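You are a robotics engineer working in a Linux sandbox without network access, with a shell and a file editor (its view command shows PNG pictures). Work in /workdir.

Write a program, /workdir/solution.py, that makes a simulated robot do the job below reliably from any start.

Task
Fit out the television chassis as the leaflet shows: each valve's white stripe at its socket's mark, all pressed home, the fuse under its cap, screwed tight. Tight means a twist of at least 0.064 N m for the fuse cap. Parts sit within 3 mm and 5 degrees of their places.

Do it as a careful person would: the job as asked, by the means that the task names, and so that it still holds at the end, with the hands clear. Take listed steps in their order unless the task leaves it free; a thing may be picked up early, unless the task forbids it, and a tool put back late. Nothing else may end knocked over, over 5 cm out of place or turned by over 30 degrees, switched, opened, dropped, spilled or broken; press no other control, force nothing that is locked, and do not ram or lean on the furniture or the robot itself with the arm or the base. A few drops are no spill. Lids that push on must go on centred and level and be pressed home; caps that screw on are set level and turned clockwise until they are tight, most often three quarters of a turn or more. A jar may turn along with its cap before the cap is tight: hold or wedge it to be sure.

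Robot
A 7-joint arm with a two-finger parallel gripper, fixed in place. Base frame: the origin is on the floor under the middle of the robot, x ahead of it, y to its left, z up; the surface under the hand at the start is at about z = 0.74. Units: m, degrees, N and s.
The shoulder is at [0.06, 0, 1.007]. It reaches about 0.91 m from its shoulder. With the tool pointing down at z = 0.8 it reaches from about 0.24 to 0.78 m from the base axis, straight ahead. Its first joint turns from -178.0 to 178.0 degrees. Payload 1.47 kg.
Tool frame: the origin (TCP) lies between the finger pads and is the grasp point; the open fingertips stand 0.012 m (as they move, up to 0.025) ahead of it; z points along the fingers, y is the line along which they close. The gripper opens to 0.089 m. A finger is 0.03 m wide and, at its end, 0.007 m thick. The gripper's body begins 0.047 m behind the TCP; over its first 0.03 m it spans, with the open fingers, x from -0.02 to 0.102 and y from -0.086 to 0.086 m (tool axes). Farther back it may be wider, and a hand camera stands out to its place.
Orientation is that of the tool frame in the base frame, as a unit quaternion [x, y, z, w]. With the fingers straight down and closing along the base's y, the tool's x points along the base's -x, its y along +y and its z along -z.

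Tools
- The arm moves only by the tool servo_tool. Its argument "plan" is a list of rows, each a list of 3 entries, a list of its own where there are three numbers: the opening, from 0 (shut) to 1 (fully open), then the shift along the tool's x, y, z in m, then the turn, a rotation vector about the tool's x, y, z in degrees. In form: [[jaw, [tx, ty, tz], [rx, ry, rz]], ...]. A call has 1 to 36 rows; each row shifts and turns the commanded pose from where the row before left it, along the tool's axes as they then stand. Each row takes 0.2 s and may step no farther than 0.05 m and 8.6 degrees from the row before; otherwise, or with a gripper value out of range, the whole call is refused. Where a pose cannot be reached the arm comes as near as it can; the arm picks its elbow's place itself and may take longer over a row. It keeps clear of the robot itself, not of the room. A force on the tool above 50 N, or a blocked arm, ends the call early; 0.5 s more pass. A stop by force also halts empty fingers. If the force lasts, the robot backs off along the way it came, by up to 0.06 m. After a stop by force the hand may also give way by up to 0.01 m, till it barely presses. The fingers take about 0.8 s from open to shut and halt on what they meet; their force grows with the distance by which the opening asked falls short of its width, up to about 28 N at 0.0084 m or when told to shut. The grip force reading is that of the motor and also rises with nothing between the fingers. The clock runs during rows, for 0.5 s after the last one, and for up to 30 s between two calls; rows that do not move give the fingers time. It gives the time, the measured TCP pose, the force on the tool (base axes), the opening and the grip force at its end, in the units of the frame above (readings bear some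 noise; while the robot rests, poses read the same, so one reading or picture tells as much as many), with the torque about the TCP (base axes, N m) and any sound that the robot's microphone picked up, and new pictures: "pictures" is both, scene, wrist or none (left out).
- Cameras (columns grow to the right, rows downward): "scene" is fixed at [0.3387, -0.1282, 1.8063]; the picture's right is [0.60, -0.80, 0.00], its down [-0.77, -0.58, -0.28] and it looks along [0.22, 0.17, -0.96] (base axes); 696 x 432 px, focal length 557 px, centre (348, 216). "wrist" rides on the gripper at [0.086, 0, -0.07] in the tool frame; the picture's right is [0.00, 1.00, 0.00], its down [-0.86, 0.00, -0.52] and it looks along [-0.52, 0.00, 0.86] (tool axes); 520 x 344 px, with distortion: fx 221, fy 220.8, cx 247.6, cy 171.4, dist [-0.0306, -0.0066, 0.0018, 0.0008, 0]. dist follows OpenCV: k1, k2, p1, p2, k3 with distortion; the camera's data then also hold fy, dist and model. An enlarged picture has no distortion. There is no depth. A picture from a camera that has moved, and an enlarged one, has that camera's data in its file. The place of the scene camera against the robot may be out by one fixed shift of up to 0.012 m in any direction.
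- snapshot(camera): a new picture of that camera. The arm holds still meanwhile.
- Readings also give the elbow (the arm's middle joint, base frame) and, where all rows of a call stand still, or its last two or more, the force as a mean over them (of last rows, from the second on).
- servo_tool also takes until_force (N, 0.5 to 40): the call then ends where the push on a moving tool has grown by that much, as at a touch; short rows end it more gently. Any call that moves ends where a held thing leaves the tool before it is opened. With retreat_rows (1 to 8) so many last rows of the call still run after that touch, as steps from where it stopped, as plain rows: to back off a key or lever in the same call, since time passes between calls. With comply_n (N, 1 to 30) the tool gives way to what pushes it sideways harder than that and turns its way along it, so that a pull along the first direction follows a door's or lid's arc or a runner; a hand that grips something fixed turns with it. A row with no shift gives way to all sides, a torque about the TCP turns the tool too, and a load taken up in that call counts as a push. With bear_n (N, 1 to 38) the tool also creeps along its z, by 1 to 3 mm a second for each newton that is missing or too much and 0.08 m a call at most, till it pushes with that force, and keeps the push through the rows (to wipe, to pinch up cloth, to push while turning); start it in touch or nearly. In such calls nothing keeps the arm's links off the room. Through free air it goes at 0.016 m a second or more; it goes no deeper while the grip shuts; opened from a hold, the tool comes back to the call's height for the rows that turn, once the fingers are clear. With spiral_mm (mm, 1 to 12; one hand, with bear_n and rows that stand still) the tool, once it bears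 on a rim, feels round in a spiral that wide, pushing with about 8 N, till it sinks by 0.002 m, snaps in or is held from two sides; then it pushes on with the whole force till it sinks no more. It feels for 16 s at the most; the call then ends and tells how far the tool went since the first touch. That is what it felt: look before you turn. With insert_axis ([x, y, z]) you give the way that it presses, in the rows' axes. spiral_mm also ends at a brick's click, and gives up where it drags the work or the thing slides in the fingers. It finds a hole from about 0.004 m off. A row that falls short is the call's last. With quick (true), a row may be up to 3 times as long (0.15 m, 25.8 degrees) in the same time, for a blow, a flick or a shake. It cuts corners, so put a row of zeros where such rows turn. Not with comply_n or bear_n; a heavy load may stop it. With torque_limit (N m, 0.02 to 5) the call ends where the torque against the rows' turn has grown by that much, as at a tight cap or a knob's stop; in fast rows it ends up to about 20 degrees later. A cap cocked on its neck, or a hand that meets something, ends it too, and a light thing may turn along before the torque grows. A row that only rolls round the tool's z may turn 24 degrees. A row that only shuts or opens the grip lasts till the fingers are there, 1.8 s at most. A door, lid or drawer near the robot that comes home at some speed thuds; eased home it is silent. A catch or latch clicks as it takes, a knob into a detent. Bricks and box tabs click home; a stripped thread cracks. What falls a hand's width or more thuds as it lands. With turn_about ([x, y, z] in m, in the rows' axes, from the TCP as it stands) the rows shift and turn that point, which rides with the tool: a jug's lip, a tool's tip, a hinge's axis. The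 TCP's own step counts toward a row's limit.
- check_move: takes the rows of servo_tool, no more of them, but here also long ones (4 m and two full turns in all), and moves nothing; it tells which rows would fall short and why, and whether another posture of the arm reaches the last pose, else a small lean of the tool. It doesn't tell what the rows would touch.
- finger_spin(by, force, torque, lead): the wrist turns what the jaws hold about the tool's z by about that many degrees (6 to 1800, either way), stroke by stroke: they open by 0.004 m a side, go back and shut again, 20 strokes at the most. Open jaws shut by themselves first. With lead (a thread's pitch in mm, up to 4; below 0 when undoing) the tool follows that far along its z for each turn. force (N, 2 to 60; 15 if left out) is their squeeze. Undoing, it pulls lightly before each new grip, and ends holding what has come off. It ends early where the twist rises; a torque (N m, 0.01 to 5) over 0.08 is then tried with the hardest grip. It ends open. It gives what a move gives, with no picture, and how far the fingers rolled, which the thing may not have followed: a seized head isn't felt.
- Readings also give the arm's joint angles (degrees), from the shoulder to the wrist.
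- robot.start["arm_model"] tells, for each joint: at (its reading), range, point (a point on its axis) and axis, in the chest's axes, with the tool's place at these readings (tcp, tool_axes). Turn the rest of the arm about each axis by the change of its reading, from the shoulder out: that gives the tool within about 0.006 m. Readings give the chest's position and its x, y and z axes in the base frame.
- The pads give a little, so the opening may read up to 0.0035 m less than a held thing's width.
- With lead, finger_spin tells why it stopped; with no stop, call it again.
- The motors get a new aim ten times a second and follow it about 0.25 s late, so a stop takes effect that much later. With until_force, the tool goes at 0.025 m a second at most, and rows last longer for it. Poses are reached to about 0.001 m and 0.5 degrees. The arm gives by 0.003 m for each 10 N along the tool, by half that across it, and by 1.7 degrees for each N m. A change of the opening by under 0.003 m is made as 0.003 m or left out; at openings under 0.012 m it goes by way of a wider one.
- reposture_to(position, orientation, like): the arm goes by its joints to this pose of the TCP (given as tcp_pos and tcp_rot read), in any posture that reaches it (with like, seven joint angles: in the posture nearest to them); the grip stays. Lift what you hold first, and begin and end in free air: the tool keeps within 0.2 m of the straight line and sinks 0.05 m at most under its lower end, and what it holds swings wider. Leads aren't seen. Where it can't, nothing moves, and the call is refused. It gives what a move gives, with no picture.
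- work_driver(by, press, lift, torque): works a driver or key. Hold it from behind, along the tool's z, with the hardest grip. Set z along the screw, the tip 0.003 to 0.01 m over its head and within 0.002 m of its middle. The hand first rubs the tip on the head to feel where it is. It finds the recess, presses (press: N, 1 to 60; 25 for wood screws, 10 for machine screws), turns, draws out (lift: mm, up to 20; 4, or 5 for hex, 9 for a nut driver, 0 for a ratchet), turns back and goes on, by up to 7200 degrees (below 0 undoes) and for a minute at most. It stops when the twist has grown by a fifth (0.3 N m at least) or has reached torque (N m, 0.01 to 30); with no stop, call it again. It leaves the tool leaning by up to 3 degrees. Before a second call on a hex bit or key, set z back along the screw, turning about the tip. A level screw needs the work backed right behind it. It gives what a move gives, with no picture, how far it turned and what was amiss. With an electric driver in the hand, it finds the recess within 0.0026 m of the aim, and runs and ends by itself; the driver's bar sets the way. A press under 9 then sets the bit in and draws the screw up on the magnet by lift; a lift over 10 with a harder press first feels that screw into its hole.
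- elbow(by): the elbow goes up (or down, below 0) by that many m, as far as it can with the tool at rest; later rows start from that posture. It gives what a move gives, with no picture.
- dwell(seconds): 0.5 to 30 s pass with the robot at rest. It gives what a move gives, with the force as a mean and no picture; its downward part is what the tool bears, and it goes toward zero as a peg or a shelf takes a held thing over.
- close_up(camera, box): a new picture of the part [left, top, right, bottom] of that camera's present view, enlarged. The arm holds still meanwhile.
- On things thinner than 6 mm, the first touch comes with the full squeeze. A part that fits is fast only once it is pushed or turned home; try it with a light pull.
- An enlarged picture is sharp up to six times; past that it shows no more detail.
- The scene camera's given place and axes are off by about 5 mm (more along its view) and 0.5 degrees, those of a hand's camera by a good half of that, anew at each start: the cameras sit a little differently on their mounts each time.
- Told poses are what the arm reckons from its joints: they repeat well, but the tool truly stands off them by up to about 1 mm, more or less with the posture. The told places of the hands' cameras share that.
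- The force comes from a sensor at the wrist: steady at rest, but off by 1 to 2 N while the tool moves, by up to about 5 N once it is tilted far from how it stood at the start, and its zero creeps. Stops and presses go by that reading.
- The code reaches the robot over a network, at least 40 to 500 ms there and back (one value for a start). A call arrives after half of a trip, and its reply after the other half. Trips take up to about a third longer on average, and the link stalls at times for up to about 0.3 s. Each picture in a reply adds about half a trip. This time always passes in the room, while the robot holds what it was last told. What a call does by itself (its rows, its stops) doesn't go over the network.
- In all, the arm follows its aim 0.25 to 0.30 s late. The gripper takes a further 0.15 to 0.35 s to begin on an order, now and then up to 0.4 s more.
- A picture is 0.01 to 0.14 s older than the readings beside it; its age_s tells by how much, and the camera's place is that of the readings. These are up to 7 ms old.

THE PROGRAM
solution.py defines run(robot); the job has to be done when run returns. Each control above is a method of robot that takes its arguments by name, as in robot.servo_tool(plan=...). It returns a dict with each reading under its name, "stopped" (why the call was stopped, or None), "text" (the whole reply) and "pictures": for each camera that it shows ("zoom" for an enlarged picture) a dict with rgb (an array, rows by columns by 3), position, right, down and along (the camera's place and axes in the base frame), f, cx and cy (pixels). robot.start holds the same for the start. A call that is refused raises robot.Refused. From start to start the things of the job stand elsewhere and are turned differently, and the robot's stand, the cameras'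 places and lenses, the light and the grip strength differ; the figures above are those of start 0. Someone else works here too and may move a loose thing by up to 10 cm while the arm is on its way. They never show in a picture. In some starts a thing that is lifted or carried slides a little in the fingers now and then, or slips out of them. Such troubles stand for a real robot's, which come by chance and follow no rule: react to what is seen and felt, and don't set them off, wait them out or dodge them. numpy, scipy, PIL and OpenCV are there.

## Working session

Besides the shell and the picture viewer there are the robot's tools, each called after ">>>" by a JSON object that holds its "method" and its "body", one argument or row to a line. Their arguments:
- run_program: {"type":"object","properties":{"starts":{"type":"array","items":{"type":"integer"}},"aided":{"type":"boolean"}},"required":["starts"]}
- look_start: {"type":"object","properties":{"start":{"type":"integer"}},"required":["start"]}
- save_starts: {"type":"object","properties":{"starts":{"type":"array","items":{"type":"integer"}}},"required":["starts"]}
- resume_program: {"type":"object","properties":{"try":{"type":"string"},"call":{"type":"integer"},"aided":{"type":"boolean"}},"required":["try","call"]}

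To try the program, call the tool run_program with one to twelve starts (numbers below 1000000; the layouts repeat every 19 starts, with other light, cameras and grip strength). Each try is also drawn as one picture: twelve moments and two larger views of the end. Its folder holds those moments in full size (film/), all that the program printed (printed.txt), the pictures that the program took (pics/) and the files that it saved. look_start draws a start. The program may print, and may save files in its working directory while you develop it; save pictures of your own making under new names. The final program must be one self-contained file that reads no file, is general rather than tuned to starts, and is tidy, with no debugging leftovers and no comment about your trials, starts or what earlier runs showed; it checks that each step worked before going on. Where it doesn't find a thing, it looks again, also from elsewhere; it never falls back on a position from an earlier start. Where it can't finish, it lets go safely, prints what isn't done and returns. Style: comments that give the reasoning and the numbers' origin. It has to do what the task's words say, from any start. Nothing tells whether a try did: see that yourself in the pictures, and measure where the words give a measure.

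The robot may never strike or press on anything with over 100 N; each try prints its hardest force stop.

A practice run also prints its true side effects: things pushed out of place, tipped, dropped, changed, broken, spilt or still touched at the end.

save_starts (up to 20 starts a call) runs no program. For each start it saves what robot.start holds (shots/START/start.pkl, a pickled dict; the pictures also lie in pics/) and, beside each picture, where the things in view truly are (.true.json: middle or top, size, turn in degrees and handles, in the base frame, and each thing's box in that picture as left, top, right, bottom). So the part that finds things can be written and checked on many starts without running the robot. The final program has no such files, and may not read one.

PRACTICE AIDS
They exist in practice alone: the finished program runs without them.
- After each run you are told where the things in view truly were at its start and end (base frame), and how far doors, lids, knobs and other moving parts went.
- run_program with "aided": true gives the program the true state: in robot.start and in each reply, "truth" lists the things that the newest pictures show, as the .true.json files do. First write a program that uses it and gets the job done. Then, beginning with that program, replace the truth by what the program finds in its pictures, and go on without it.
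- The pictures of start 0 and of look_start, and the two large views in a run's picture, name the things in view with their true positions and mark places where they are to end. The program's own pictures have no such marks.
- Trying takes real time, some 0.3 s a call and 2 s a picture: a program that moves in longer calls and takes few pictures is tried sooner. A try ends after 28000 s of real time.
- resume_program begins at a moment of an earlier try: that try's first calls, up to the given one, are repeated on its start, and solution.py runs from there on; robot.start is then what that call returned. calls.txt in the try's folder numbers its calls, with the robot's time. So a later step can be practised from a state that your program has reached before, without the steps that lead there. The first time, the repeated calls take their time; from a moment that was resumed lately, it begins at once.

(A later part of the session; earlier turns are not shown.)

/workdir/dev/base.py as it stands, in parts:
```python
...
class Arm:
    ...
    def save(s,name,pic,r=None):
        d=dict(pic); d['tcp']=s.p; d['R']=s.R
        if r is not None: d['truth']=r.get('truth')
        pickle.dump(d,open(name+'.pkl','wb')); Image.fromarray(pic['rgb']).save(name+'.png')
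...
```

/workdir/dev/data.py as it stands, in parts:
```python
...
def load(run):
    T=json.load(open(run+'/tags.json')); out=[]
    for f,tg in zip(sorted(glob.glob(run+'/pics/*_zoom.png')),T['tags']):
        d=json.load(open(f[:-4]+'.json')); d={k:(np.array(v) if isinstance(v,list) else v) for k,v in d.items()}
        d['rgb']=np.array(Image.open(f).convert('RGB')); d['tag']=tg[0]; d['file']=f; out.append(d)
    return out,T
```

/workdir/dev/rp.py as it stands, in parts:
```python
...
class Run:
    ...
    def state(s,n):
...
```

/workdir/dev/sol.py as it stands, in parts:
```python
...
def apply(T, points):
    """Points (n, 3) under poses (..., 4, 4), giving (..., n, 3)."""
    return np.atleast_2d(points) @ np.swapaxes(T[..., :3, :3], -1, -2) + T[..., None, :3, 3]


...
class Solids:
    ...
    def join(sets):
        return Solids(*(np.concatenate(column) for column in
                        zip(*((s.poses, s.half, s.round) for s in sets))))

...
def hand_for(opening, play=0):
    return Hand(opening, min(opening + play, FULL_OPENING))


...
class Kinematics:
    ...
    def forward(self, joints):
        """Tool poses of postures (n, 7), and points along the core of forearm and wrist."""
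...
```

View /workdir/shots/4/pics/000_scene.png

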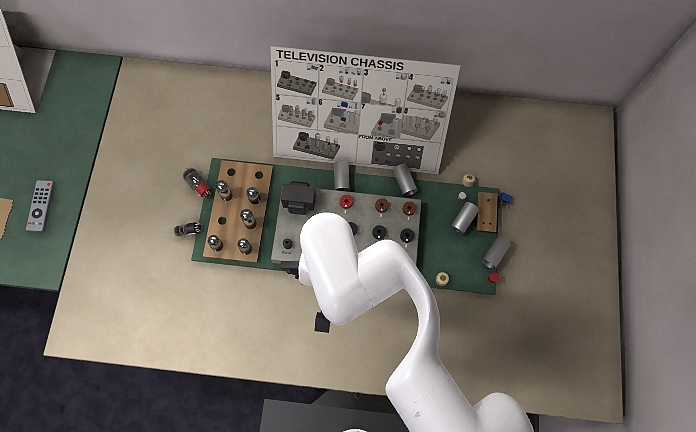

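```bash
cd /workdir && cat > dev/t30.py <<'EOF'
import json,numpy as np
for n in range(19):
    T=json.load(open(f'shots/{n}/pics/000_scene.true.json'))
    if n==0: print(type(T), T[0] if isinstance(T,list) else list(T.items())[:2])
    L=T if isinstance(T,list) else T.get('things')
    out=[]
    for x in L:
        if 'tilt' in x and x['tilt']>10 and 'leaflet' not in x['name']: out.append('%s(%d,%d,%d t%d)'%(x['name'].replace('screening ','').replace(' valve','').replace('voltage ','').replace('cartridge ','').replace('round ','').replace('valve ',''),*(np.array(x['centre'])*1e3),x['tilt']))
    lf=[x for x in L if 'leaflet' in x['name']]
    print(n,len(L),[(np.array(x['centre'])*1e3).astype(int).tolist()+[x.get('yaw')] for x in lf],' '.join(out))
EOF
python3 dev/t30.py
```

```text
<class 'dict'> [('time_s', 0.0), ('things', [{'name': 'short valve', 'centre': [0.496, 0.31, 0.783], 'size': [0.029, 0.029, 0.067], 'yaw': -90.0, 'tilt': 0, 'foot_top_z': [0.75, 0.817], 'box': [212, 152, 232, 175]}, {'name': 'short valve', 'centre': [0.574, 0.433, 0.762], 'size': [0.029, 0.029, 0.067], 'yaw': -145.0, 'tilt': 94, 'foot_top_z': [0.743, 0.781], 'box': [188, 95, 220, 117]}, {'name': 'short valve', 'centre': [0.624, 0.31, 0.783], 'size': [0.029, 0.029, 0.067], 'yaw': -30.0, 'tilt': 0, 'foot_top_z': [0.75, 0.817], 'box': [255, 103, 273, 127]}, {'name': 'short valve', 'centre': [0.393, 0.407, 0.754], 'size': [0.029, 0.029, 0.067], 'yaw': -1.0, 'tilt': 92, 'foot_top_z': [0.733, 0.776], 'box': [140, 167, 171, 194]}, {'name': 'tall valve', 'centre': [0.575, 0.258, 0.789], 'size': [0.029, 0.029, 0.089], 'yaw': -75.0, 'tilt': 25, 'foot_top_z': [0.742, 0.836], 'box': [257, 137, 280, 157]}, {'name': 'tall valve', 'centre': [0.624, 0.38, 0.794], 'size': [0.029, 0.029, 0.089], 'yaw': -90.0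, 'tilt': 0, 'foot_top_z': [0.75, 0.839], 'box': [225, 78, 247, 108]}, {'name': 'fat valve', 'centre': [0.668, 0.47, 0.761], 'size': [0.038, 0.038, 0.098], 'yaw': -174.0, 'tilt': 93, 'foot_top_z': [0.732, 0.79], 'box': [201, 49, 242, 77]}, {'name': 'screening can', 'centre': [0.535, -0.203, 0.767], 'size': [0.038, 0.038, 0.073], 'yaw': 125.0, 'tilt': 90, 'foot_top_z': [0.748, 0.786], 'box': [429, 290, 473, 327]}, {'name': 'screening can', 'centre': [0.639, -0.215, 0.767], 'size': [0.038, 0.038, 0.073], 'yaw': 175.0, 'tilt': 90, 'foot_top_z': [0.748, 0.786], 'box': [470, 245, 506, 289]}, {'name': 'screening can', 'centre': [0.707, -0.056, 0.767], 'size': [0.038, 0.038, 0.073], 'yaw': 168.0, 'tilt': 90, 'foot_top_z': [0.748, 0.786], 'box': [422, 170, 454, 212]}, {'name': 'screening can', 'centre': [0.706, 0.113, 0.767], 'size': [0.038, 0.038, 0.073], 'yaw': 164.0, 'tilt': 90, 'foot_top_z': [0.748, 0.786], 'box': [348, 125, 388, 161]}, {'name': 'valve top cap', 'centre': [0.742, -0.185, 0.749], 'size': [0.018, 0.018, 0.016], 'yaw': 81.0, 'tilt': 86, 'foot_top_z': [0.739, 0.758], 'box': [494, 213, 507, 224]}, {'name': 'round knob', 'centre': [0.594, -0.153, 0.757], 'size': [0.03, 0.03, 0.019], 'yaw': 156.0, 'tilt': 0, 'foot_top_z': [0.748, 0.767], 'box': [437, 259, 453, 276]}, {'name': 'round knob', 'centre': [0.538, -0.286, 0.757], 'size': [0.03, 0.03, 0.019], 'yaw': -55.0, 'tilt': 0, 'foot_top_z': [0.748, 0.767], 'box': [479, 326, 497, 343]}, {'name': 'voltage selector', 'centre': [0.725, -0.304, 0.751], 'size': [0.028, 0.014, 0.03], 'yaw': 88.0, 'tilt': 90, 'foot_top_z': [0.74, 0.762], 'box': [541, 251, 560, 270]}, {'name': 'fuse cap', 'centre': [0.481, -0.246, 0.759], 'size': [0.022, 0.022, 0.022], 'yaw': 72.0, 'tilt': 0, 'foot_top_z': [0.748, 0.77], 'box': [446, 340, 460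, 353]}])]
0 16 [] short(574,433,762 t94) short(393,407,754 t92) tall(575,258,789 t25) fat(668,470,761 t93) can(535,-203,767 t90) can(639,-215,767 t90) can(707,-56,767 t90) can(706,113,767 t90) top cap(742,-185,749 t86) selector(725,-304,751 t90)
1 16 [] fat(665,462,759 t90) can(512,-320,763 t96) can(597,-195,767 t90) selector(451,-121,753 t99) fuse cap(470,-321,751 t89)
2 16 [] short(574,332,762 t92) short(473,407,754 t92) fat(757,229,758 t90) can(482,-231,767 t90) can(604,-316,767 t90) can(705,-170,767 t90) knob(683,-405,753 t17) selector(566,-382,755 t90)
3 16 [] short(528,435,762 t92) short(475,464,758 t81) tall(626,459,759 t82) fat(748,405,758 t90) can(545,-203,767 t90) can(579,-306,764 t98) can(707,22,767 t90) can(676,-134,767 t90) top cap(763,-194,748 t180) selector(726,-278,755 t90)
4 16 [] short(529,459,758 t102) fat(650,460,761 t93) can(555,-284,767 t90) can(631,-203,767 t90) can(715,-51,767 t90) can(705,105,767 t90) knob(738,-211,754 t21) selector(696,-304,751 t90)
5 16 [] short(544,430,762 t92) short(422,543,754 t92) tall(634,495,754 t90) fat(688,527,758 t90) can(570,-284,767 t90) can(712,-81,767 t90) can(702,57,767 t90) knob(449,-182,755 t26) selector(738,-271,749 t97)
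6 16 [] short(520,428,762 t92) short(399,427,754 t92) fat(654,473,759 t90) can(715,-308,759 t90) can(482,-206,767 t90) can(606,-138,767 t90) can(705,-9,767 t90) knob(571,-297,755 t26) selector(489,-298,749 t98)
7 16 [] short(383,303,754 t92) short(596,500,754 t92) short(471,431,762 t93) fat(678,434,766 t90) can(696,-183,767 t90) can(545,-166,767 t90) can(701,42,767 t90) can(706,-94,767 t90) top cap(746,-232,749 t87) selector(581,-257,755 t90) fuse cap(489,-310,751 t89)
8 16 [] short(412,151,754 t92) short(549,364,754 t93) short(502,359,758 t80) tall(650,349,760 t100) fat(718,371,758 t90) can(629,-309,767 t90) knob(594,-400,754 t21) selector(687,-410,747 t90)
9 16 [] short(471,370,754 t92) short(391,474,754 t92) tall(680,482,763 t90) fat(767,483,766 t90) can(658,-154,767 t90) can(762,-2,767 t90) selector(631,-212,755 t90)
10 16 [] short(466,167,762 t95) short(564,382,754 t92) short(491,438,754 t92) tall(648,329,763 t90) fat(743,334,761 t94) can(554,-387,767 t90) can(705,-95,767 t90) selector(588,-290,755 t90)
11 16 [] short(503,434,762 t92) tall(660,524,755 t90) fat(710,466,762 t79) can(494,-165,767 t90) can(562,-267,767 t90) can(712,-81,767 t90) can(709,49,767 t90) knob(733,-216,756 t30) selector(663,-199,755 t90)
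12 16 [] short(584,480,754 t92) short(491,479,754 t92) fat(658,524,759 t90) can(561,-273,767 t90) can(846,-295,760 t90) selector(461,-149,755 t90)
13 16 [] short(402,324,754 t92) short(515,469,754 t92) short(470,424,762 t94) tall(612,529,755 t90) fat(688,464,760 t94) can(335,-117,760 t90) can(703,-77,767 t90) selector(690,-310,749 t63)
14 16 [] short(598,410,754 t92) short(560,382,762 t92) fat(852,378,759 t90) can(588,-315,767 t90) can(751,-112,767 t90) selector(621,-247,755 t90)
15 16 [] short(605,397,754 t92) short(431,247,754 t93) can(614,-419,759 t90) can(712,-171,767 t90) can(668,-236,767 t90) knob(451,-226,755 t31) selector(543,-358,755 t90)
16 16 [] short(358,247,754 t92) short(541,387,762 t92) tall(628,408,760 t99) can(519,-182,767 t90) can(448,-332,765 t79) can(700,-55,767 t90) knob(450,-197,755 t26) selector(590,-327,755 t90)
17 16 [] short(554,556,754 t92) can(567,-292,767 t104) can(608,-195,767 t90) selector(628,-304,751 t88) fuse cap(430,-286,751 t89)
18 16 [] short(565,520,754 t92) tall(624,494,755 t90) fat(710,434,767 t90) can(614,-279,767 t90) can(757,-11,767 t90) selector(611,-222,755 t90)
```

```bash
cd /workdir && grep -c REFUSED runs/016_*/log.txt; grep -c reposture runs/016_*/calls.txt; head -c 1200 runs/016_start1/calls.txt; echo; grep -n "selector\|fuse cap" runs/016_start1/log.txt | grep "plan\|TROUBLE" | cut -c1-250
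```

```text
runs/016_start1/log.txt:5
runs/016_start12/log.txt:1
runs/016_start4/log.txt:0
runs/016_start5/log.txt:0
runs/016_start6/log.txt:0
runs/016_start7/log.txt:2
runs/016_start1/calls.txt:489
runs/016_start12/calls.txt:424
runs/016_start4/calls.txt:75
runs/016_start5/calls.txt:171
runs/016_start6/calls.txt:260
runs/016_start7/calls.txt:145
1 3.3 s reposture_to
2 4.5 s dwell
3 4.5 s close_up
4 6.9 s reposture_to
5 8.0 s dwell
6 8.1 s close_up
7 9.7 s reposture_to
8 10.9 s dwell
9 10.9 s close_up
10 14.6 s reposture_to
11 15.8 s dwell
12 15.8 s close_up
13 17.6 s reposture_to
14 18.8 s dwell
15 18.8 s close_up
16 22.4 s reposture_to
17 23.6 s dwell
18 23.6 s close_up
19 27.0 s reposture_to
20 28.2 s dwell
21 28.2 s close_up
22 30.1 s reposture_to
23 31.2 s dwell
24 31.2 s close_up
25 36.1 s reposture_to
26 37.3 s dwell
27 37.3 s close_up
28 39.6 s reposture_to
29 40.7 s dwell
30 40.8 s close_up
31 42.0 s reposture_to
32 43.2 s dwell
33 43.2 s close_up
34 45.5 s reposture_to
35 46.7 s dwell
36 46.7 s close_up
37 48.8 s reposture_to
38 49.9 s dwell
39 50.0 s close_up
40 51.6 s reposture_to
41 52.8 s dwell
42 52.8 s close_up
43 55.2 s reposture_to
44 56.3 s dwell
45 56.4 s close_up
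46 58.1 s reposture_to
47 59.2 s dwell
48 59.3 s close_up
49 61.7 s reposture_to
50 62.8 s dwell
51 62.9 s close_up
52 64.3 s reposture_to
53 65.5 s dwell
54 65.5 s close_up
55 67.0 s reposture_to
56 68.2 s dwell
57 68.2 s close_up
58 69.7 s reposture_to
59 70.9 s dwell
60 70.9 s close_up
61 72.5 s reposture_to
62 73.7 s dwell
63 73.7 s close_u
224:1178 1947 1550  282 plan s159 voltage selector(445.6,-121.6,753.3|t97 a110 r0.73) -> rack None t90 [531.9 386.8 769.5] cost 9.37 pitch 105 tilt 18/15 roll 16 [-20   6   0 147  41  25   8] [35 42  0 84 15 60 56] 3.2s
230:1197 1986 1581  289 plan s164 voltage selector(527.3,388.7,769.7|t91 a150 r0.72) -> chassis 0 t0 [499.2 134.6 796.5] cost 5.67 pitch 8 tilt 83/8 roll 0 [ 65  57   0  89 -82  86 146] [ 15  17   0 119   2  50  14] 2.0s
232:1200 1997 1588  290 TROUBLE s166 the fingers met something on the way to the voltage selector 
234:1208 2011 1601  293 plan s168 voltage selector(527.3,388.8,769.6|t91 a150 r0.70) -> chassis 0 t0 [499.2 134.6 796.5] cost 5.92 pitch 15 tilt 76/15 roll 0 [ 64  53   0  91 -78  80 144] [  17    2    0  145  -15   17 -148] 1.9s
261:1388 2282 1822  315 plan s184 fuse cap(469.7,-321.2,752.5|t90 a-96 r0.68) -> table None t0 [ 361.2 -302.2  740.5] cost 4.00 pitch 75 tilt 15/75 roll 0 [-43  32   0 104  14  52  42] [ -63   70    0   59   29  119 -156] 1.4s
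269:1434 2362 1880  320 plan s188 fuse cap(471.0,-320.8,753.0|t88 a-95 r0.70) -> table None t0 [ 361.2 -302.2  740.5] cost 3.99 pitch 75 tilt 13/75 roll 0 [-42  32   0 105  13  51  42] [ -63   70    0   59   29  119 -156] 1.4s
277:1479 2441 1938  325 plan s192 fuse cap(469.0,-319.9,752.9|t88 a-95 r0.67) -> table None t0 [ 361.2 -302.2  740.5] cost 3.99 pitch 75 tilt 13/75 roll 0 [-42  31   0 106  13  51  42] [ -63   70    0   59   29  119 -156] 1.5s
283:1492 2465 1954  329 TROUBLE s196 the fuse cap does not come down freely 
288:1526 2525 2002  332 plan s198 fuse cap(468.3,-319.4,753.0|t89 a-95 r0.68) -> table None t0 [ 361.2 -302.2  740.5] cost 3.99 pitch 75 tilt 14/75 roll 0 [-42  31   0 106  13  51  42] [ -63   70    0   59   29  119 -156] 1.3s
294:1538 2549 2018  336 TROUBLE s202 the fuse cap does not come down freely 
301:1559 2593 2057  347 TROUBLE s207 the fuse cap has gone 
303:1565 2603 2067  350 plan s209 fuse cap(297.6,-324.5,752.2|t90 a8 r0.70) -> table None t0 [ 361.2 -302.2  740.5] cost 4.00 pitch 75 tilt 15/75 roll 0 [-47  14   0 133 -18  41 -40] [ -63   70    0   59   29  119 -156] 1.4s
314:1586 2648 2102  358 plan s215 fuse cap(359.7,-294.3,752.0|t0 a-68 r0.60) -> chassis 0 t0 [510.2 209.3 800.8] cost 1.53 pitch 0 tilt 0/0 roll 0 [-44  11   0 139   0  29  -6] [ 24  15   0 121   0  43  -5] 0.4s
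```

```bash
cd /workdir && python3 - <<'EOF'
import pickle,numpy as np
s=pickle.load(open('shots/1/start.pkl','rb'))
print(s.keys()); 
np.set_printoptions(precision=4,suppress=True,linewidth=150)
for k,v in s['arm_model'].items(): print(k,np.array(v) if not isinstance(v,str) else v)
print(s['text'][:1500])
EOF
ls runs/016_start1 runs/016_start1/film; cat runs/016_start1/printed.txt | cut -c1-600
```

```text
dict_keys(['stopped', 'text', 'clock', 'tcp_pos', 'tcp_rot', 'wrist_force', 'ft_torque', 'grip_width', 'finger_force', 'joint angles', 'elbow', 'chest position', 'chest axes', 'pictures', 'arm_model'])
at [-70.03   2.05  27.75 105.42  -1.07  72.77 138.04]
range [[-175.  175.]
 [-116.  118.]
 [-175.  175.]
 [  -3.  181.]
 [-175.  175.]
 [ -95.  178.]
 [-175.  175.]]
point [[ 0.06    0.      0.    ]
 [ 0.06    0.      0.    ]
 [ 0.0636 -0.0099  0.2928]
 [ 0.1024 -0.0452  0.2911]
 [ 0.3617 -0.2804  0.2637]
 [ 0.3617 -0.2804  0.2637]
 [ 0.4181 -0.3313  0.1666]]
axis [[ 0.      0.      1.    ]
 [ 0.9399  0.3416  0.    ]
 [ 0.0122 -0.0337  0.9994]
 [ 0.6728  0.7396  0.0167]
 [ 0.7098 -0.639  -0.2963]
 [ 0.6688  0.7434 -0.0012]
 [-0.001  -0.0007 -1.    ]]
slides [False False False False False False False]
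tcp [ 0.418  -0.3314  0.0168]
tool_axes [[-1.      0.0003  0.001 ]
 [ 0.0003  1.     -0.0007]
 [-0.001  -0.0007 -1.    ]]
clock: 0.0
tcp_pos: [0.4183, -0.3311, 1.0238]
tcp_rot: [0.0, 1.0, 0.0, -0.001]
wrist_force: [0.0, 0.0, 0.0]
ft_torque: [0.0, 0.0, 0.0]
grip_width: 0.0888
finger_force: 0.0
joint angles: [-70.0, 2.1, 27.8, 105.4, -1.1, 72.8, 138.0]
elbow: [0.102, -0.045, 1.2979]
chest position: [-0.0, 0.0001, 1.0071]
chest axes: [[1.0, 0.0004, 0.0], [-0.0004, 1.0, 0.0], [0.0, 0.0, 1.0]]
runs/016_start1:
calls.txt
film
film.png
log.txt
pics
printed.txt
solution.py
states.pkl

runs/016_start1/film:
00_0s.png
01_79s.png
02_154s.png
03_300s.png
04_461s.png
05_778s.png
06_960s.png
07_1310s.png
08_1615s.png
09_2202s.png
10_2570s.png
11_2954s.png
troubles: the tall valve does not find its seat; stopped in row 2: the force on the tool ; the short valve is not right in its seat; the fingers met something on the way to ; the arm was blocked; the commanded pose ; the force on the tool passed its limit a; the fuse cap does not come down freely; the fuse cap does not come down freely; the arm was blocked; the commanded pose ; the fuse cap has gone
real 1755 s, clock 2953, calls 2274, pics 389, undone 0
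```

```bash
cd /workdir && sed -n 224,330p runs/016_start1/log.txt | cut -c16-235; grep -h -A1 REFUSED runs/016_start12/log.txt | cut -c16-200;  grep -h -B2 -A1 REFUSED runs/016_start1/log.txt | head -8| cut -c16-220
```

```text
 282 plan s159 voltage selector(445.6,-121.6,753.3|t97 a110 r0.73) -> rack None t90 [531.9 386.8 769.5] cost 9.37 pitch 105 tilt 18/15 roll 16 [-20   6   0 147  41  25   8] [35 42  0 84 15 60 56] 3.2s
 284  picked s160 w 28.0 corr [-0.   0.2  0. ]
 285  slid s161 False voltage selector(527.8,389.3,789.6|t90 a150 r0.00) T[ 0.2 -0.3 -1.6] t89 y-120.0
 286  slid s162 False voltage selector(527.9,389.1,772.6|t90 a150 r0.00) T[ 0.1 -0.1 -1.6] t89 y-120.0
 286  press 2.0:0 0.4:1 0.3:2 lat 0.4 off [0.3 0.2]
 289  recognise s163 3 voltage selector(527.6,389.3,769.5|t90 a150 r0.73) => voltage selector(527.3,388.7,769.7|t91 a150 r0.72) T[ 0.7  0.3 -1.7] t90 y-120.0
 289 plan s164 voltage selector(527.3,388.7,769.7|t91 a150 r0.72) -> chassis 0 t0 [499.2 134.6 796.5] cost 5.67 pitch 8 tilt 83/8 roll 0 [ 65  57   0  89 -82  86 146] [ 15  17   0 119   2  50  14] 2.0s
 290    ! servo_tool None stopped in row 5: the force on the tool changed by as much as was asked; the commanded pose now lies on the row's line, as far along as the tool got [-2.2, -1.7, -0.1]
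 290 TROUBLE s166 the fingers met something on the way to the voltage selector 
 293  recognise s167 3 voltage selector(527.8,389.0,769.7|t91 a150 r0.72) => voltage selector(527.3,388.8,769.6|t91 a150 r0.70) T[ 0.7  0.2 -1.6] t90 y-120.0
 293 plan s168 voltage selector(527.3,388.8,769.6|t91 a150 r0.70) -> chassis 0 t0 [499.2 134.6 796.5] cost 5.92 pitch 15 tilt 76/15 roll 0 [ 64  53   0  91 -78  80 144] [  17    2    0  145  -15   17 -148] 1.9s
 295  picked s169 w 28.0 corr [ 0.3 -0.1  0. ]
 295    REFUSED reposture_to it found no way there; nothing moved
 296  slid s170 True voltage selector(504.0,134.9,830.5|t0 a180 r0.00) T[-3.   0.1  0.5] t1 y90.0
 297  chassis s171 [-0.4 -0.5  0. ] [564.6  76.9 785.5] -0.48
 298  slid s172 False voltage selector(499.5,134.2,814.6|t0 a179 r0.00) T[-3.5 -0.2  0.4] t1 y90.0
 298  press 10.3:-0 9.1:-0 8.0:2 8.0:5 8.0:6 7.9:10 8.3:3 8.3:1 lat 1.3 off [1.1 0.5]
 298  press 10.2:0 8.8:0 7.8:1 8.0:4 7.9:8 8.0:10 8.2:4 8.1:1 lat 1.4 off [1.3 0.3]
 298  press 10.2:-0 8.1:-0 8.0:2 7.8:5 7.9:8 7.9:10 8.1:4 9.1:0 lat 1.0 off [1.  0.3]
 298  press 9.9:0 8.8:0 8.1:2 8.1:6 8.0:8 8.0:10 8.3:3 8.3:1 lat 1.5 off [0.8 0.9]
 298  press 9.1:-0 8.1:-0 7.9:2 7.7:5 7.7:8 7.7:10 8.1:3 8.1:0 lat 1.1 off [1.2 0.3]
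 298  press 10.0:-0 8.7:0 8.3:2 8.2:6 8.1:8 8.2:11 8.4:3 8.1:1 lat 1.0 off [0.3 0.4]
 298  press 9.8:0 8.6:0 8.0:3 8.0:4 8.1:8 8.0:10 8.5:3 8.3:1 lat 1.6 off [0.9 0.1]
 298    ! servo_tool snap None [4.1, 0.7, 10.4]
 298  press 9.7:-0 8.8:0 7.5:1 6.7:2 6.4:3 5.6:4 3.9:5 3.4:7 3.0:8 2.5:11 2.1:13 1.7:14 -1.7:11 -1.7:12 -1.6:15 -1.7:18 -1.9:21 -2.0:24 -1.6:7 -1.6:1 lat 4.1 off [1.7 0.1]
 301  chassis s174 [0.4 0.6 0. ] [565.1  77.4 785.5] -0.11
 301  seat s173 0.5 -0.4 0.0 voltage selector(499.2,134.0,801.1|t0 a-0 r0.70) T[ 0.8  1.  -1.1] t0 y90.0
 304  recognise s175 3 fuse(686.6,-260.4,764.8|t0 a5 r0.50) => fuse(686.2,-260.5,764.9|t0 a6 r0.50) T[ 0.8  0.5 -0.9] t0 y-90.0
 304 plan s176 fuse(686.2,-260.5,764.9|t0 a6 r0.50) -> chassis 0 t0 [510.3 209.6 786.5] cost 4.24 pitch 7 tilt 8/8 roll 0 [-22  46   0  79   0  46   1] [ 24  11   0 128   1  32  -6] 1.3s
 306  picked s177 w 6.4 corr [-0.1  0.2  0. ]
 307  slid s178 True fuse(510.1,209.6,851.5|t0 a60 r0.00) T[-0.1  0.4 -3.5] t1 y-37.0
 308  chassis s179 [-0.2 -0.2  0. ] [564.8  77.2 785.5] -0.15
 309  slid s180 False fuse(509.7,209.4,827.8|t0 a60 r0.00) T[ 0.3  0.6 -3.8] t1 y-37.0
 309  press 22.2:-0 21.4:0 20.2:0 18.1:0 17.0:0 15.9:0 14.9:0 13.8:0 11.5:0 10.3:0 8.8:0 7.8:0 5.8:0 4.8:0 2.9:-0 1.8:-0 1.2:2 1.1:7 1.2:3 1.8:-0 lat 1.2 off [1.1 0.3]
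 312  chassis s182 [0.3 0.  0. ] [565.1  77.3 785.5] -0.06
 312  seat s181 0.4 -1.9 0.0 fuse(509.8,209.3,800.6|t0 a-0 r0.50) T[ 1.2  0.7 -0.6] t0 y-45.0
 315  recognise s183 3 fuse cap(469.5,-321.0,752.3|t90 a-95 r0.66) => fuse cap(469.7,-321.2,752.5|t90 a-96 r0.68) T[ 0.3  0.2 -1.5] t89 y-5.0
 315 plan s184 fuse cap(469.7,-321.2,752.5|t90 a-96 r0.68) -> table None t0 [ 361.2 -302.2  740.5] cost 4.00 pitch 75 tilt 15/75 roll 0 [-43  32   0 104  14  52  42] [ -63   70    0   59   29  119 -156] 1.4s
 317  picked s185 w 22.4 corr [0.5 0.6 0. ]
 317    ! reposture_to None the arm was blocked; the commanded pose is now the measured one [-0.1, 1.1, -0.4]
 317 TROUBLE s186 the arm was blocked; the commanded pose is now the measured one 
 317    REFUSED reposture_to it found no way there; nothing moved
 317    hop off [-43  30   0 104  14  55  43] [-12  36 -36 103  37  62  28] [ 0.1  0.4 -0.8]
 317  press 10.5:0 8.3:-0 7.5:0 6.0:0 4.6:-0 2.5:0 1.8:-0 0.4:0 -0.5:2 lat 0.6 off [ 0.4 -0.2]
 320  recognise s187 3 fuse cap(470.8,-320.4,752.7|t90 a-96 r0.68) => fuse cap(471.0,-320.8,753.0|t88 a-95 r0.70) T[-0.  -0.2 -2. ] t89 y-4.0
 320 plan s188 fuse cap(471.0,-320.8,753.0|t88 a-95 r0.70) -> table None t0 [ 361.2 -302.2  740.5] cost 3.99 pitch 75 tilt 13/75 roll 0 [-42  32   0 105  13  51  42] [ -63   70    0   59   29  119 -156] 1.4s
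 322  picked s189 w 22.4 corr [ 0.1 -0.1  0. ]
 322    ! reposture_to None the force on the tool passed its limit at 50 N (the readings are from after the stop); the commanded pose is now the measured one [-0.7, 1.1, -0.1]
 322 TROUBLE s190 the force on the tool passed its limit at 50 N (the readings are from after the stop); the commanded pose is now the measured one 
 322    REFUSED reposture_to it found no way there; nothing moved
 322    hop off [-42  30   0 105  13  53  43] [-12  36 -36 103  35  60  28] [ 0.1 -0.1 -0.4]
 322  press 10.8:0 9.5:-0 7.6:-0 6.1:0 5.3:-0 3.0:0 1.8:-0 0.6:-0 -0.4:2 lat 0.7 off [-0.2  0.4]
 325  recognise s191 3 fuse cap(470.6,-319.9,752.7|t89 a-95 r0.70) => fuse cap(469.0,-319.9,752.9|t88 a-95 r0.67) T[ 1.  -0.1 -1.9] t89 y-4.0
 325 plan s192 fuse cap(469.0,-319.9,752.9|t88 a-95 r0.67) -> table None t0 [ 361.2 -302.2  740.5] cost 3.99 pitch 75 tilt 13/75 roll 0 [-42  31   0 106  13  51  42] [ -63   70    0   59   29  119 -156] 1.5s
 327  picked s193 w 22.4 corr [0.3 0.2 0. ]
 328  slid s194 False fuse cap(361.1,-301.5,766.8|t0 a-92 r0.00) T[-0.1  1.5 -0.8] t1 y-144.0
 328    ! servo_tool None stopped in row 2: the force on the tool changed by as much as was asked; the commanded pose now lies on the row's line, as far along as the tool got [-0.3, 0.9, 0.0]
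 328    approach off [-0.2  0.8  5.3] [-0.2  0.1  0. ]
 329  slid s195 False fuse cap(360.8,-301.4,763.3|t0 a-92 r0.00) T[ 0.2  1.4 -1.3] t1 y-144.0
 329 TROUBLE s196 the fuse cap does not come down freely 
 329    REFUSED reposture_to it found no way there; nothing moved
 329    hop off [-42  29   0 105  12  53  43] [-10  36 -37 104  36  60  28] [0.1 0.7 0. ]
 329  press 10.4:0 9.2:0 8.3:0 6.4:0 5.3:0 3.1:-0 2.1:0 1.0:0 0.3:2 lat 0.3 off [-0.2  0. ]
 332  recognise s197 3 fuse cap(469.0,-319.1,753.2|t88 a-95 r0.67) => fuse cap(468.3,-319.4,753.0|t89 a-95 r0.68) T[ 0.7  0.4 -2. ] t89 y-4.0
 332 plan s198 fuse cap(468.3,-319.4,753.0|t89 a-95 r0.68) -> table None t0 [ 361.2 -302.2  740.5] cost 3.99 pitch 75 tilt 14/75 roll 0 [-42  31   0 106  13  51  42] [ -63   70    0   59   29  119 -156] 1.3s
 334  picked s199 w 22.4 corr [0.3 0.3 0. ]
 335  slid s200 False fuse cap(361.3,-301.7,766.7|t0 a-75 r0.00) T[-0.3  0.7 -0.7] t1 y-145.0
 335    ! servo_tool None stopped in row 2: the force on the tool changed by as much as was asked; the commanded pose now lies on the row's line, as far along as the tool got [-0.8, 1.4, 0.0]
 335    approach off [0.4 0.5 5.6] [-0.2  0.2  0.1]
 336  slid s201 False fuse cap(361.5,-301.7,763.0|t0 a-75 r0.00) T[-0.5  0.7 -1. ] t1 y-145.0
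 336 TROUBLE s202 the fuse cap does not come down freely 
 336    ! reposture_to None the arm was blocked; the commanded pose is now the measured one [-0.4, 1.2, -0.3]
 336 TROUBLE s203 the arm was blocked; the commanded pose is now the measured one 
 339  recognise s204 3 fuse cap(362.9,-304.4,783.6|t1 a-75 r0.68) => None 
 344 collect s205
 347  recognise s206 3 fuse cap(297.8,-324.5,753.1|t90 a-172 r0.68) => fuse cap(297.5,-324.5,752.0|t90 a8 r0.71) T[ 0.5  0.5 -1. ] t89 y99.0
 347 collected; missing []
 347 TROUBLE s207 the fuse cap has gone 
 350  recognise s208 3 fuse cap(297.5,-324.5,752.0|t90 a8 r0.71) => fuse cap(297.6,-324.5,752.2|t90 a8 r0.70) T[ 0.4  0.5 -1.2] t89 y99.0
 350 plan s209 fuse cap(297.6,-324.5,752.2|t90 a8 r0.70) -> table None t0 [ 361.2 -302.2  740.5] cost 4.00 pitch 75 tilt 15/75 roll 0 [-47  14   0 133 -18  41 -40] [ -63   70    0   59   29  119 -156] 1.4s
 352  picked s210 w 22.0 corr [-0.1 -0.   0. ]
 353  slid s211 False fuse cap(361.8,-302.2,766.7|t0 a-86 r0.00) T[ 0.2 -0.8 -0.7] t0 y-153.0
 353    ! servo_tool None stopped in row 2: the force on the tool changed by as much as was asked; the commanded pose now lies on the row's line, as far along as the tool got [-0.5, 1.6, -0.4]
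 353    approach off [0.4 0.  4.8] [0.2 0.3 0. ]
 354  slid s212 True fuse cap(361.7,-302.1,760.5|t0 a-86 r0.00) T[ 0.3 -0.9  1.5] t0 y-153.0
 354    ! servo_tool None stopped in row 2: the force on the tool changed by as much as was asked; the commanded pose now lies on the row's line, as far along as the tool got [-0.9, 1.7, 0.7]
 354    approach off [ 0.2 -0.2  3. ] [ 0.2  0.3 -0. ]
 355  slid s213 False fuse cap(361.7,-302.3,760.6|t0 a-86 r0.00) T[ 0.3 -0.7  1.4] t0 y-153.0
 355  press 7.8:-0 6.7:0 6.0:4 6.6:2 lat 1.9 off [0.2 0.2]
 358  recognise s214 3 fuse cap(361.2,-302.2,751.5|t0 a-86 r0.70) => fuse cap(359.7,-294.3,752.0|t0 a-68 r0.60) T[ 0.3  0.3 -1. ] t0 y-154.0
 358 plan s215 fuse cap(359.7,-294.3,752.0|t0 a-68 r0.60) -> chassis 0 t0 [510.2 209.3 800.8] cost 1.53 pitch 0 tilt 0/0 roll 0 [-44  11   0 139   0  29  -6] [ 24  15   0 121   0  43  -5] 0.4s
 360  picked s216 w 22.0 corr [ 0.3 -0.   0. ]
 360    hop off [ 24   1   0 119   0  49  -5] [ -5   1  30 118   0  50  -4] [ 0.6 -1.6  0.5]
 361  slid s217 False fuse cap(510.8,209.4,851.4|t0 a-0 r0.00) T-
 362  chassis s218 [-0.1  0.1  0. ] [565.   77.4 785.5] -0.10
 363  slid s219 False fuse cap(510.0,209.5,819.7|t0 a-0 r0.00) T[ 0.   0.5 -0.7] t0 y-86.0
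 363  press 4.8:0 3.0:-0 1.9:-0 0.7:-1 0.7:2 0.7:5 0.7:2 lat 1.9 off [0.2 0.3]
 363    ! finger_spin None the twist at the wrist rose to the torque asked for [0.0, 0.1, -0.6]
 366  chassis s221 [-0.6 -0.4  0. ] [564.5  77.  785.5] -0.19
 366  seat s220 0.1 0.0 0.0 fuse cap(509.9,209.2,811.8|t0 a-0 r0.60) T[ 1.1  0.8 -0.8] t0 y-80.0
 369  recognise s222 3 knob(513.4,-135.2,758.7|t0 a-7 r0.76) => knob(512.9,-135.3,758.7|t0 a6 r0.80) T[ 1.1  0.3 -1.7] t0 y95.0
 369 plan s223 knob(512.9,-135.3,758.7|t0 a6 r0.80) -> chassis 0 t0 [498.  -60.8 789. ] cost 1.46 pitch 0 tilt 0/0 roll 0 [-16  18   0 128   0  33 -37] [ -7   8   0 133   0  37   7] 0.3s
 371  picked s224 w 29.6 corr [-0.1 -0.1  0. ]
 372  slid s225 False knob(497.9,-60.6,833.8|t0 a-30 r0.00) T[ 1.1 -0.4 -1.8] t0 y60.0
 373  chassis s226 [0. 0. 0.] [564.5  77.  785.5] -0.19
 374  slid s227 False knob(498.3,-60.6,815.3|t0 a-30 r0.00) T[ 0.7 -0.4 -1.3] t0 y60.0
 374    ! servo_tool snap None [-0.3, 0.0, 17.1]
 109    REFUSED reposture_to it found no way there; nothing moved
 110  slid s37 False fat valve(497.5,379.9,833.6|t0 a-67 r0.00) T[-0.5  0.1  0.4] t1 y-3.0
 261  chassis s144 [-0.3 -0.3  0. ] [565.   77.3 785.5] -0.20
 261  seat s143 0.4 -0.3 0.3 screening can(563.2,66.0,823.2|t0 a-8 r0.50) T[ 0.8  1.  -1.2] t0 y10.0
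 263    REFUSED reposture_to it found no way there; nothing moved
 263    hop off [  1  19   0 142  71 -43  33] [ 50  28 -51 147  62 -24  53] [0.3 0.1 0.2]

 293 plan s168 voltage selector(527.3,388.8,769.6|t91 a150 r0.70) -> chassis 0 t0 [499.2 134.6 796.5] cost 5.92 pitch 15 tilt 76/15 roll 0 [ 64  53   0  91 -78  80 144] [  17    2    0  145  -15   17 -148]
 295  picked s169 w 28.0 corr [ 0.3 -0.1  0. ]
 295    REFUSED reposture_to it found no way there; nothing moved
```

```bash
cd /workdir && cat > dev/t31.py <<'EOF'
from rp import *
R=Run('016_1')
for n in (186,190,194,195,201,203,213,166):
    b,p=R.state(n); st=R.st; T=st['tool']; q=st['joints']
    F,core=R.kin.forward(q[None]); h=hand_for(.022); P=apply(T,h.points); k=P[:,2].argmin()
    print(n,st['tag'],q.astype(int),'tcp',T[:3,3]*1e3,'z',T[:3,2],'x',T[:3,0],'lowest',P[k]*1e3,h.points[k]*1e3,'core z',core[0,:,2]*1e3, 'wrist',core[0,:2].mean(0)*1e3)
EOF
python3 dev/t31.py; ls runs/016_start1/pics | sed -n 1,4p
```

```text
186 trouble [ -64   57    1   67   29  120 -156] tcp [ 363.7 -324.5  846.2] z [ 0.01  0.95 -0.32] x [-0.04  0.32  0.95] lowest [ 345.51 -305.99  822.39] [-16.   -19.    24.96] core z [ 972.64 1006.21 1033.9  1059.08 1103.55] wrist [ 328.88 -536.69  989.43]
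190 trouble [ -64   55    1   68   29  120 -155] tcp [ 363.4 -326.3  853.6] z [ 0.01  0.94 -0.33] x [-0.04  0.33  0.94] lowest [ 345.34 -308.11  829.45] [-16.   -19.    24.96] core z [ 982.62 1016.5  1043.04 1068.46 1111.94] wrist [ 327.07 -535.91  999.56]
194 slid [ -63   67    0   61   30  120 -156] tcp [ 361.1 -320.6  779.8] z [-0.    0.97 -0.26] x [0.   0.26 0.97] lowest [ 380.06 -300.61  757.86] [-16.    19.    24.96] core z [ 895.78  926.57  963.11  986.2  1038.13] wrist [ 331.63 -540.53  911.17]
195 slid [ -63   68    0   61   29  120 -156] tcp [ 360.8 -320.5  776.3] z [-0.    0.97 -0.26] x [0.   0.26 0.97] lowest [ 379.76 -300.51  754.36] [-16.    19.    24.96] core z [ 891.64  922.33  959.36  982.38 1034.76] wrist [ 331.53 -540.24  906.99]
201 slid [ -63   68    0   60   29  120 -156] tcp [ 361.5 -320.8  776. ] z [-0.    0.97 -0.26] x [-0.    0.26  0.97] lowest [ 342.53 -300.85  754.03] [-16.   -19.    24.96] core z [ 891.61  922.51  959.09  982.26 1034.29] wrist [ 331.41 -541.15  907.06]
203 trouble [ -63   65    0   62   29  120 -156] tcp [ 362.8 -323.3  796.8] z [-0.    0.96 -0.27] x [-0.01  0.27  0.96] lowest [ 344.03 -303.69  774.37] [-16.   -19.    24.96] core z [ 915.1   946.96  980.66 1004.55 1054.18] wrist [ 331.7  -541.53  931.03]
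213 slid [ -63   68    0   61   30  119 -156] tcp [ 361.6 -321.5  775.7] z [ 0.    0.96 -0.26] x [0.   0.26 0.96] lowest [ 342.69 -301.56  753.67] [-16.   -19.    24.96] core z [ 892.65  923.44  960.24  983.34 1035.54] wrist [ 330.62 -540.89  908.04]
166 trouble [ 65  57   0  89 -81  86 146] tcp [508.9 399.1 785.5] z [ 0.86 -0.49 -0.12] x [ 0.1  -0.06  0.99] lowest [367.73 465.85 747.04] [ -56.87   11.37 -150.  ] core z [ 900.8   856.96  978.7   945.82 1045.65] wrist [281.17 480.01 878.88]
000_scene.json
000_scene.png
000_wrist.json
000_wrist.png
```

View /workdir/runs/016_start1/film/10_2570s.png

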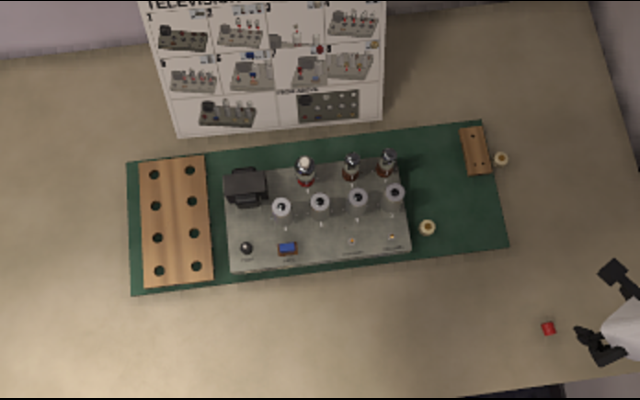

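```bash
cd /workdir && cat > dev/t32.py <<'EOF'
import json,numpy as np,cv2
from PIL import Image
ims=[]
for n in range(19):
    d=json.load(open(f'shots/{n}/pics/000_scene.json')); im=np.array(Image.open(f'shots/{n}/pics/000_scene.png').convert('RGB'))
    x,y=np.meshgrid(np.arange(1.2,0.1,-.005),np.arange(1.1,-1.0,-.005),indexing='ij'); P=np.dstack([x,y,0*x+.74])-d['position']
    A=np.array([d['right'],d['down'],d['along']]); L=P@A.T; uv=(L[...,:2]/L[...,2:]*d['f']+[d['cx'],d['cy']]).astype(np.float32)
    o=cv2.remap(im,uv,None,cv2.INTER_LINEAR); o=(255*(o/255.)**.7).astype(np.uint8)
    for yy in (-.7,-.6,-.5,.7,.8): c=int((1.1-yy)/.005); o[::6,c]=(255,0,0)
    for xx in (.9,1.0,.2): r=int((1.2-xx)/.005); o[r,::6]=(255,0,0)
    cv2.putText(o,str(n),(5,20),0,.7,(255,255,0),2); ims.append(o)
ims.append(0*ims[0])
Image.fromarray(np.vstack([np.hstack(ims[k*4:k*4+4]) for k in range(5)])).save('dev/m.png')
EOF
python3 dev/t32.py
```

```text
(no output)
```

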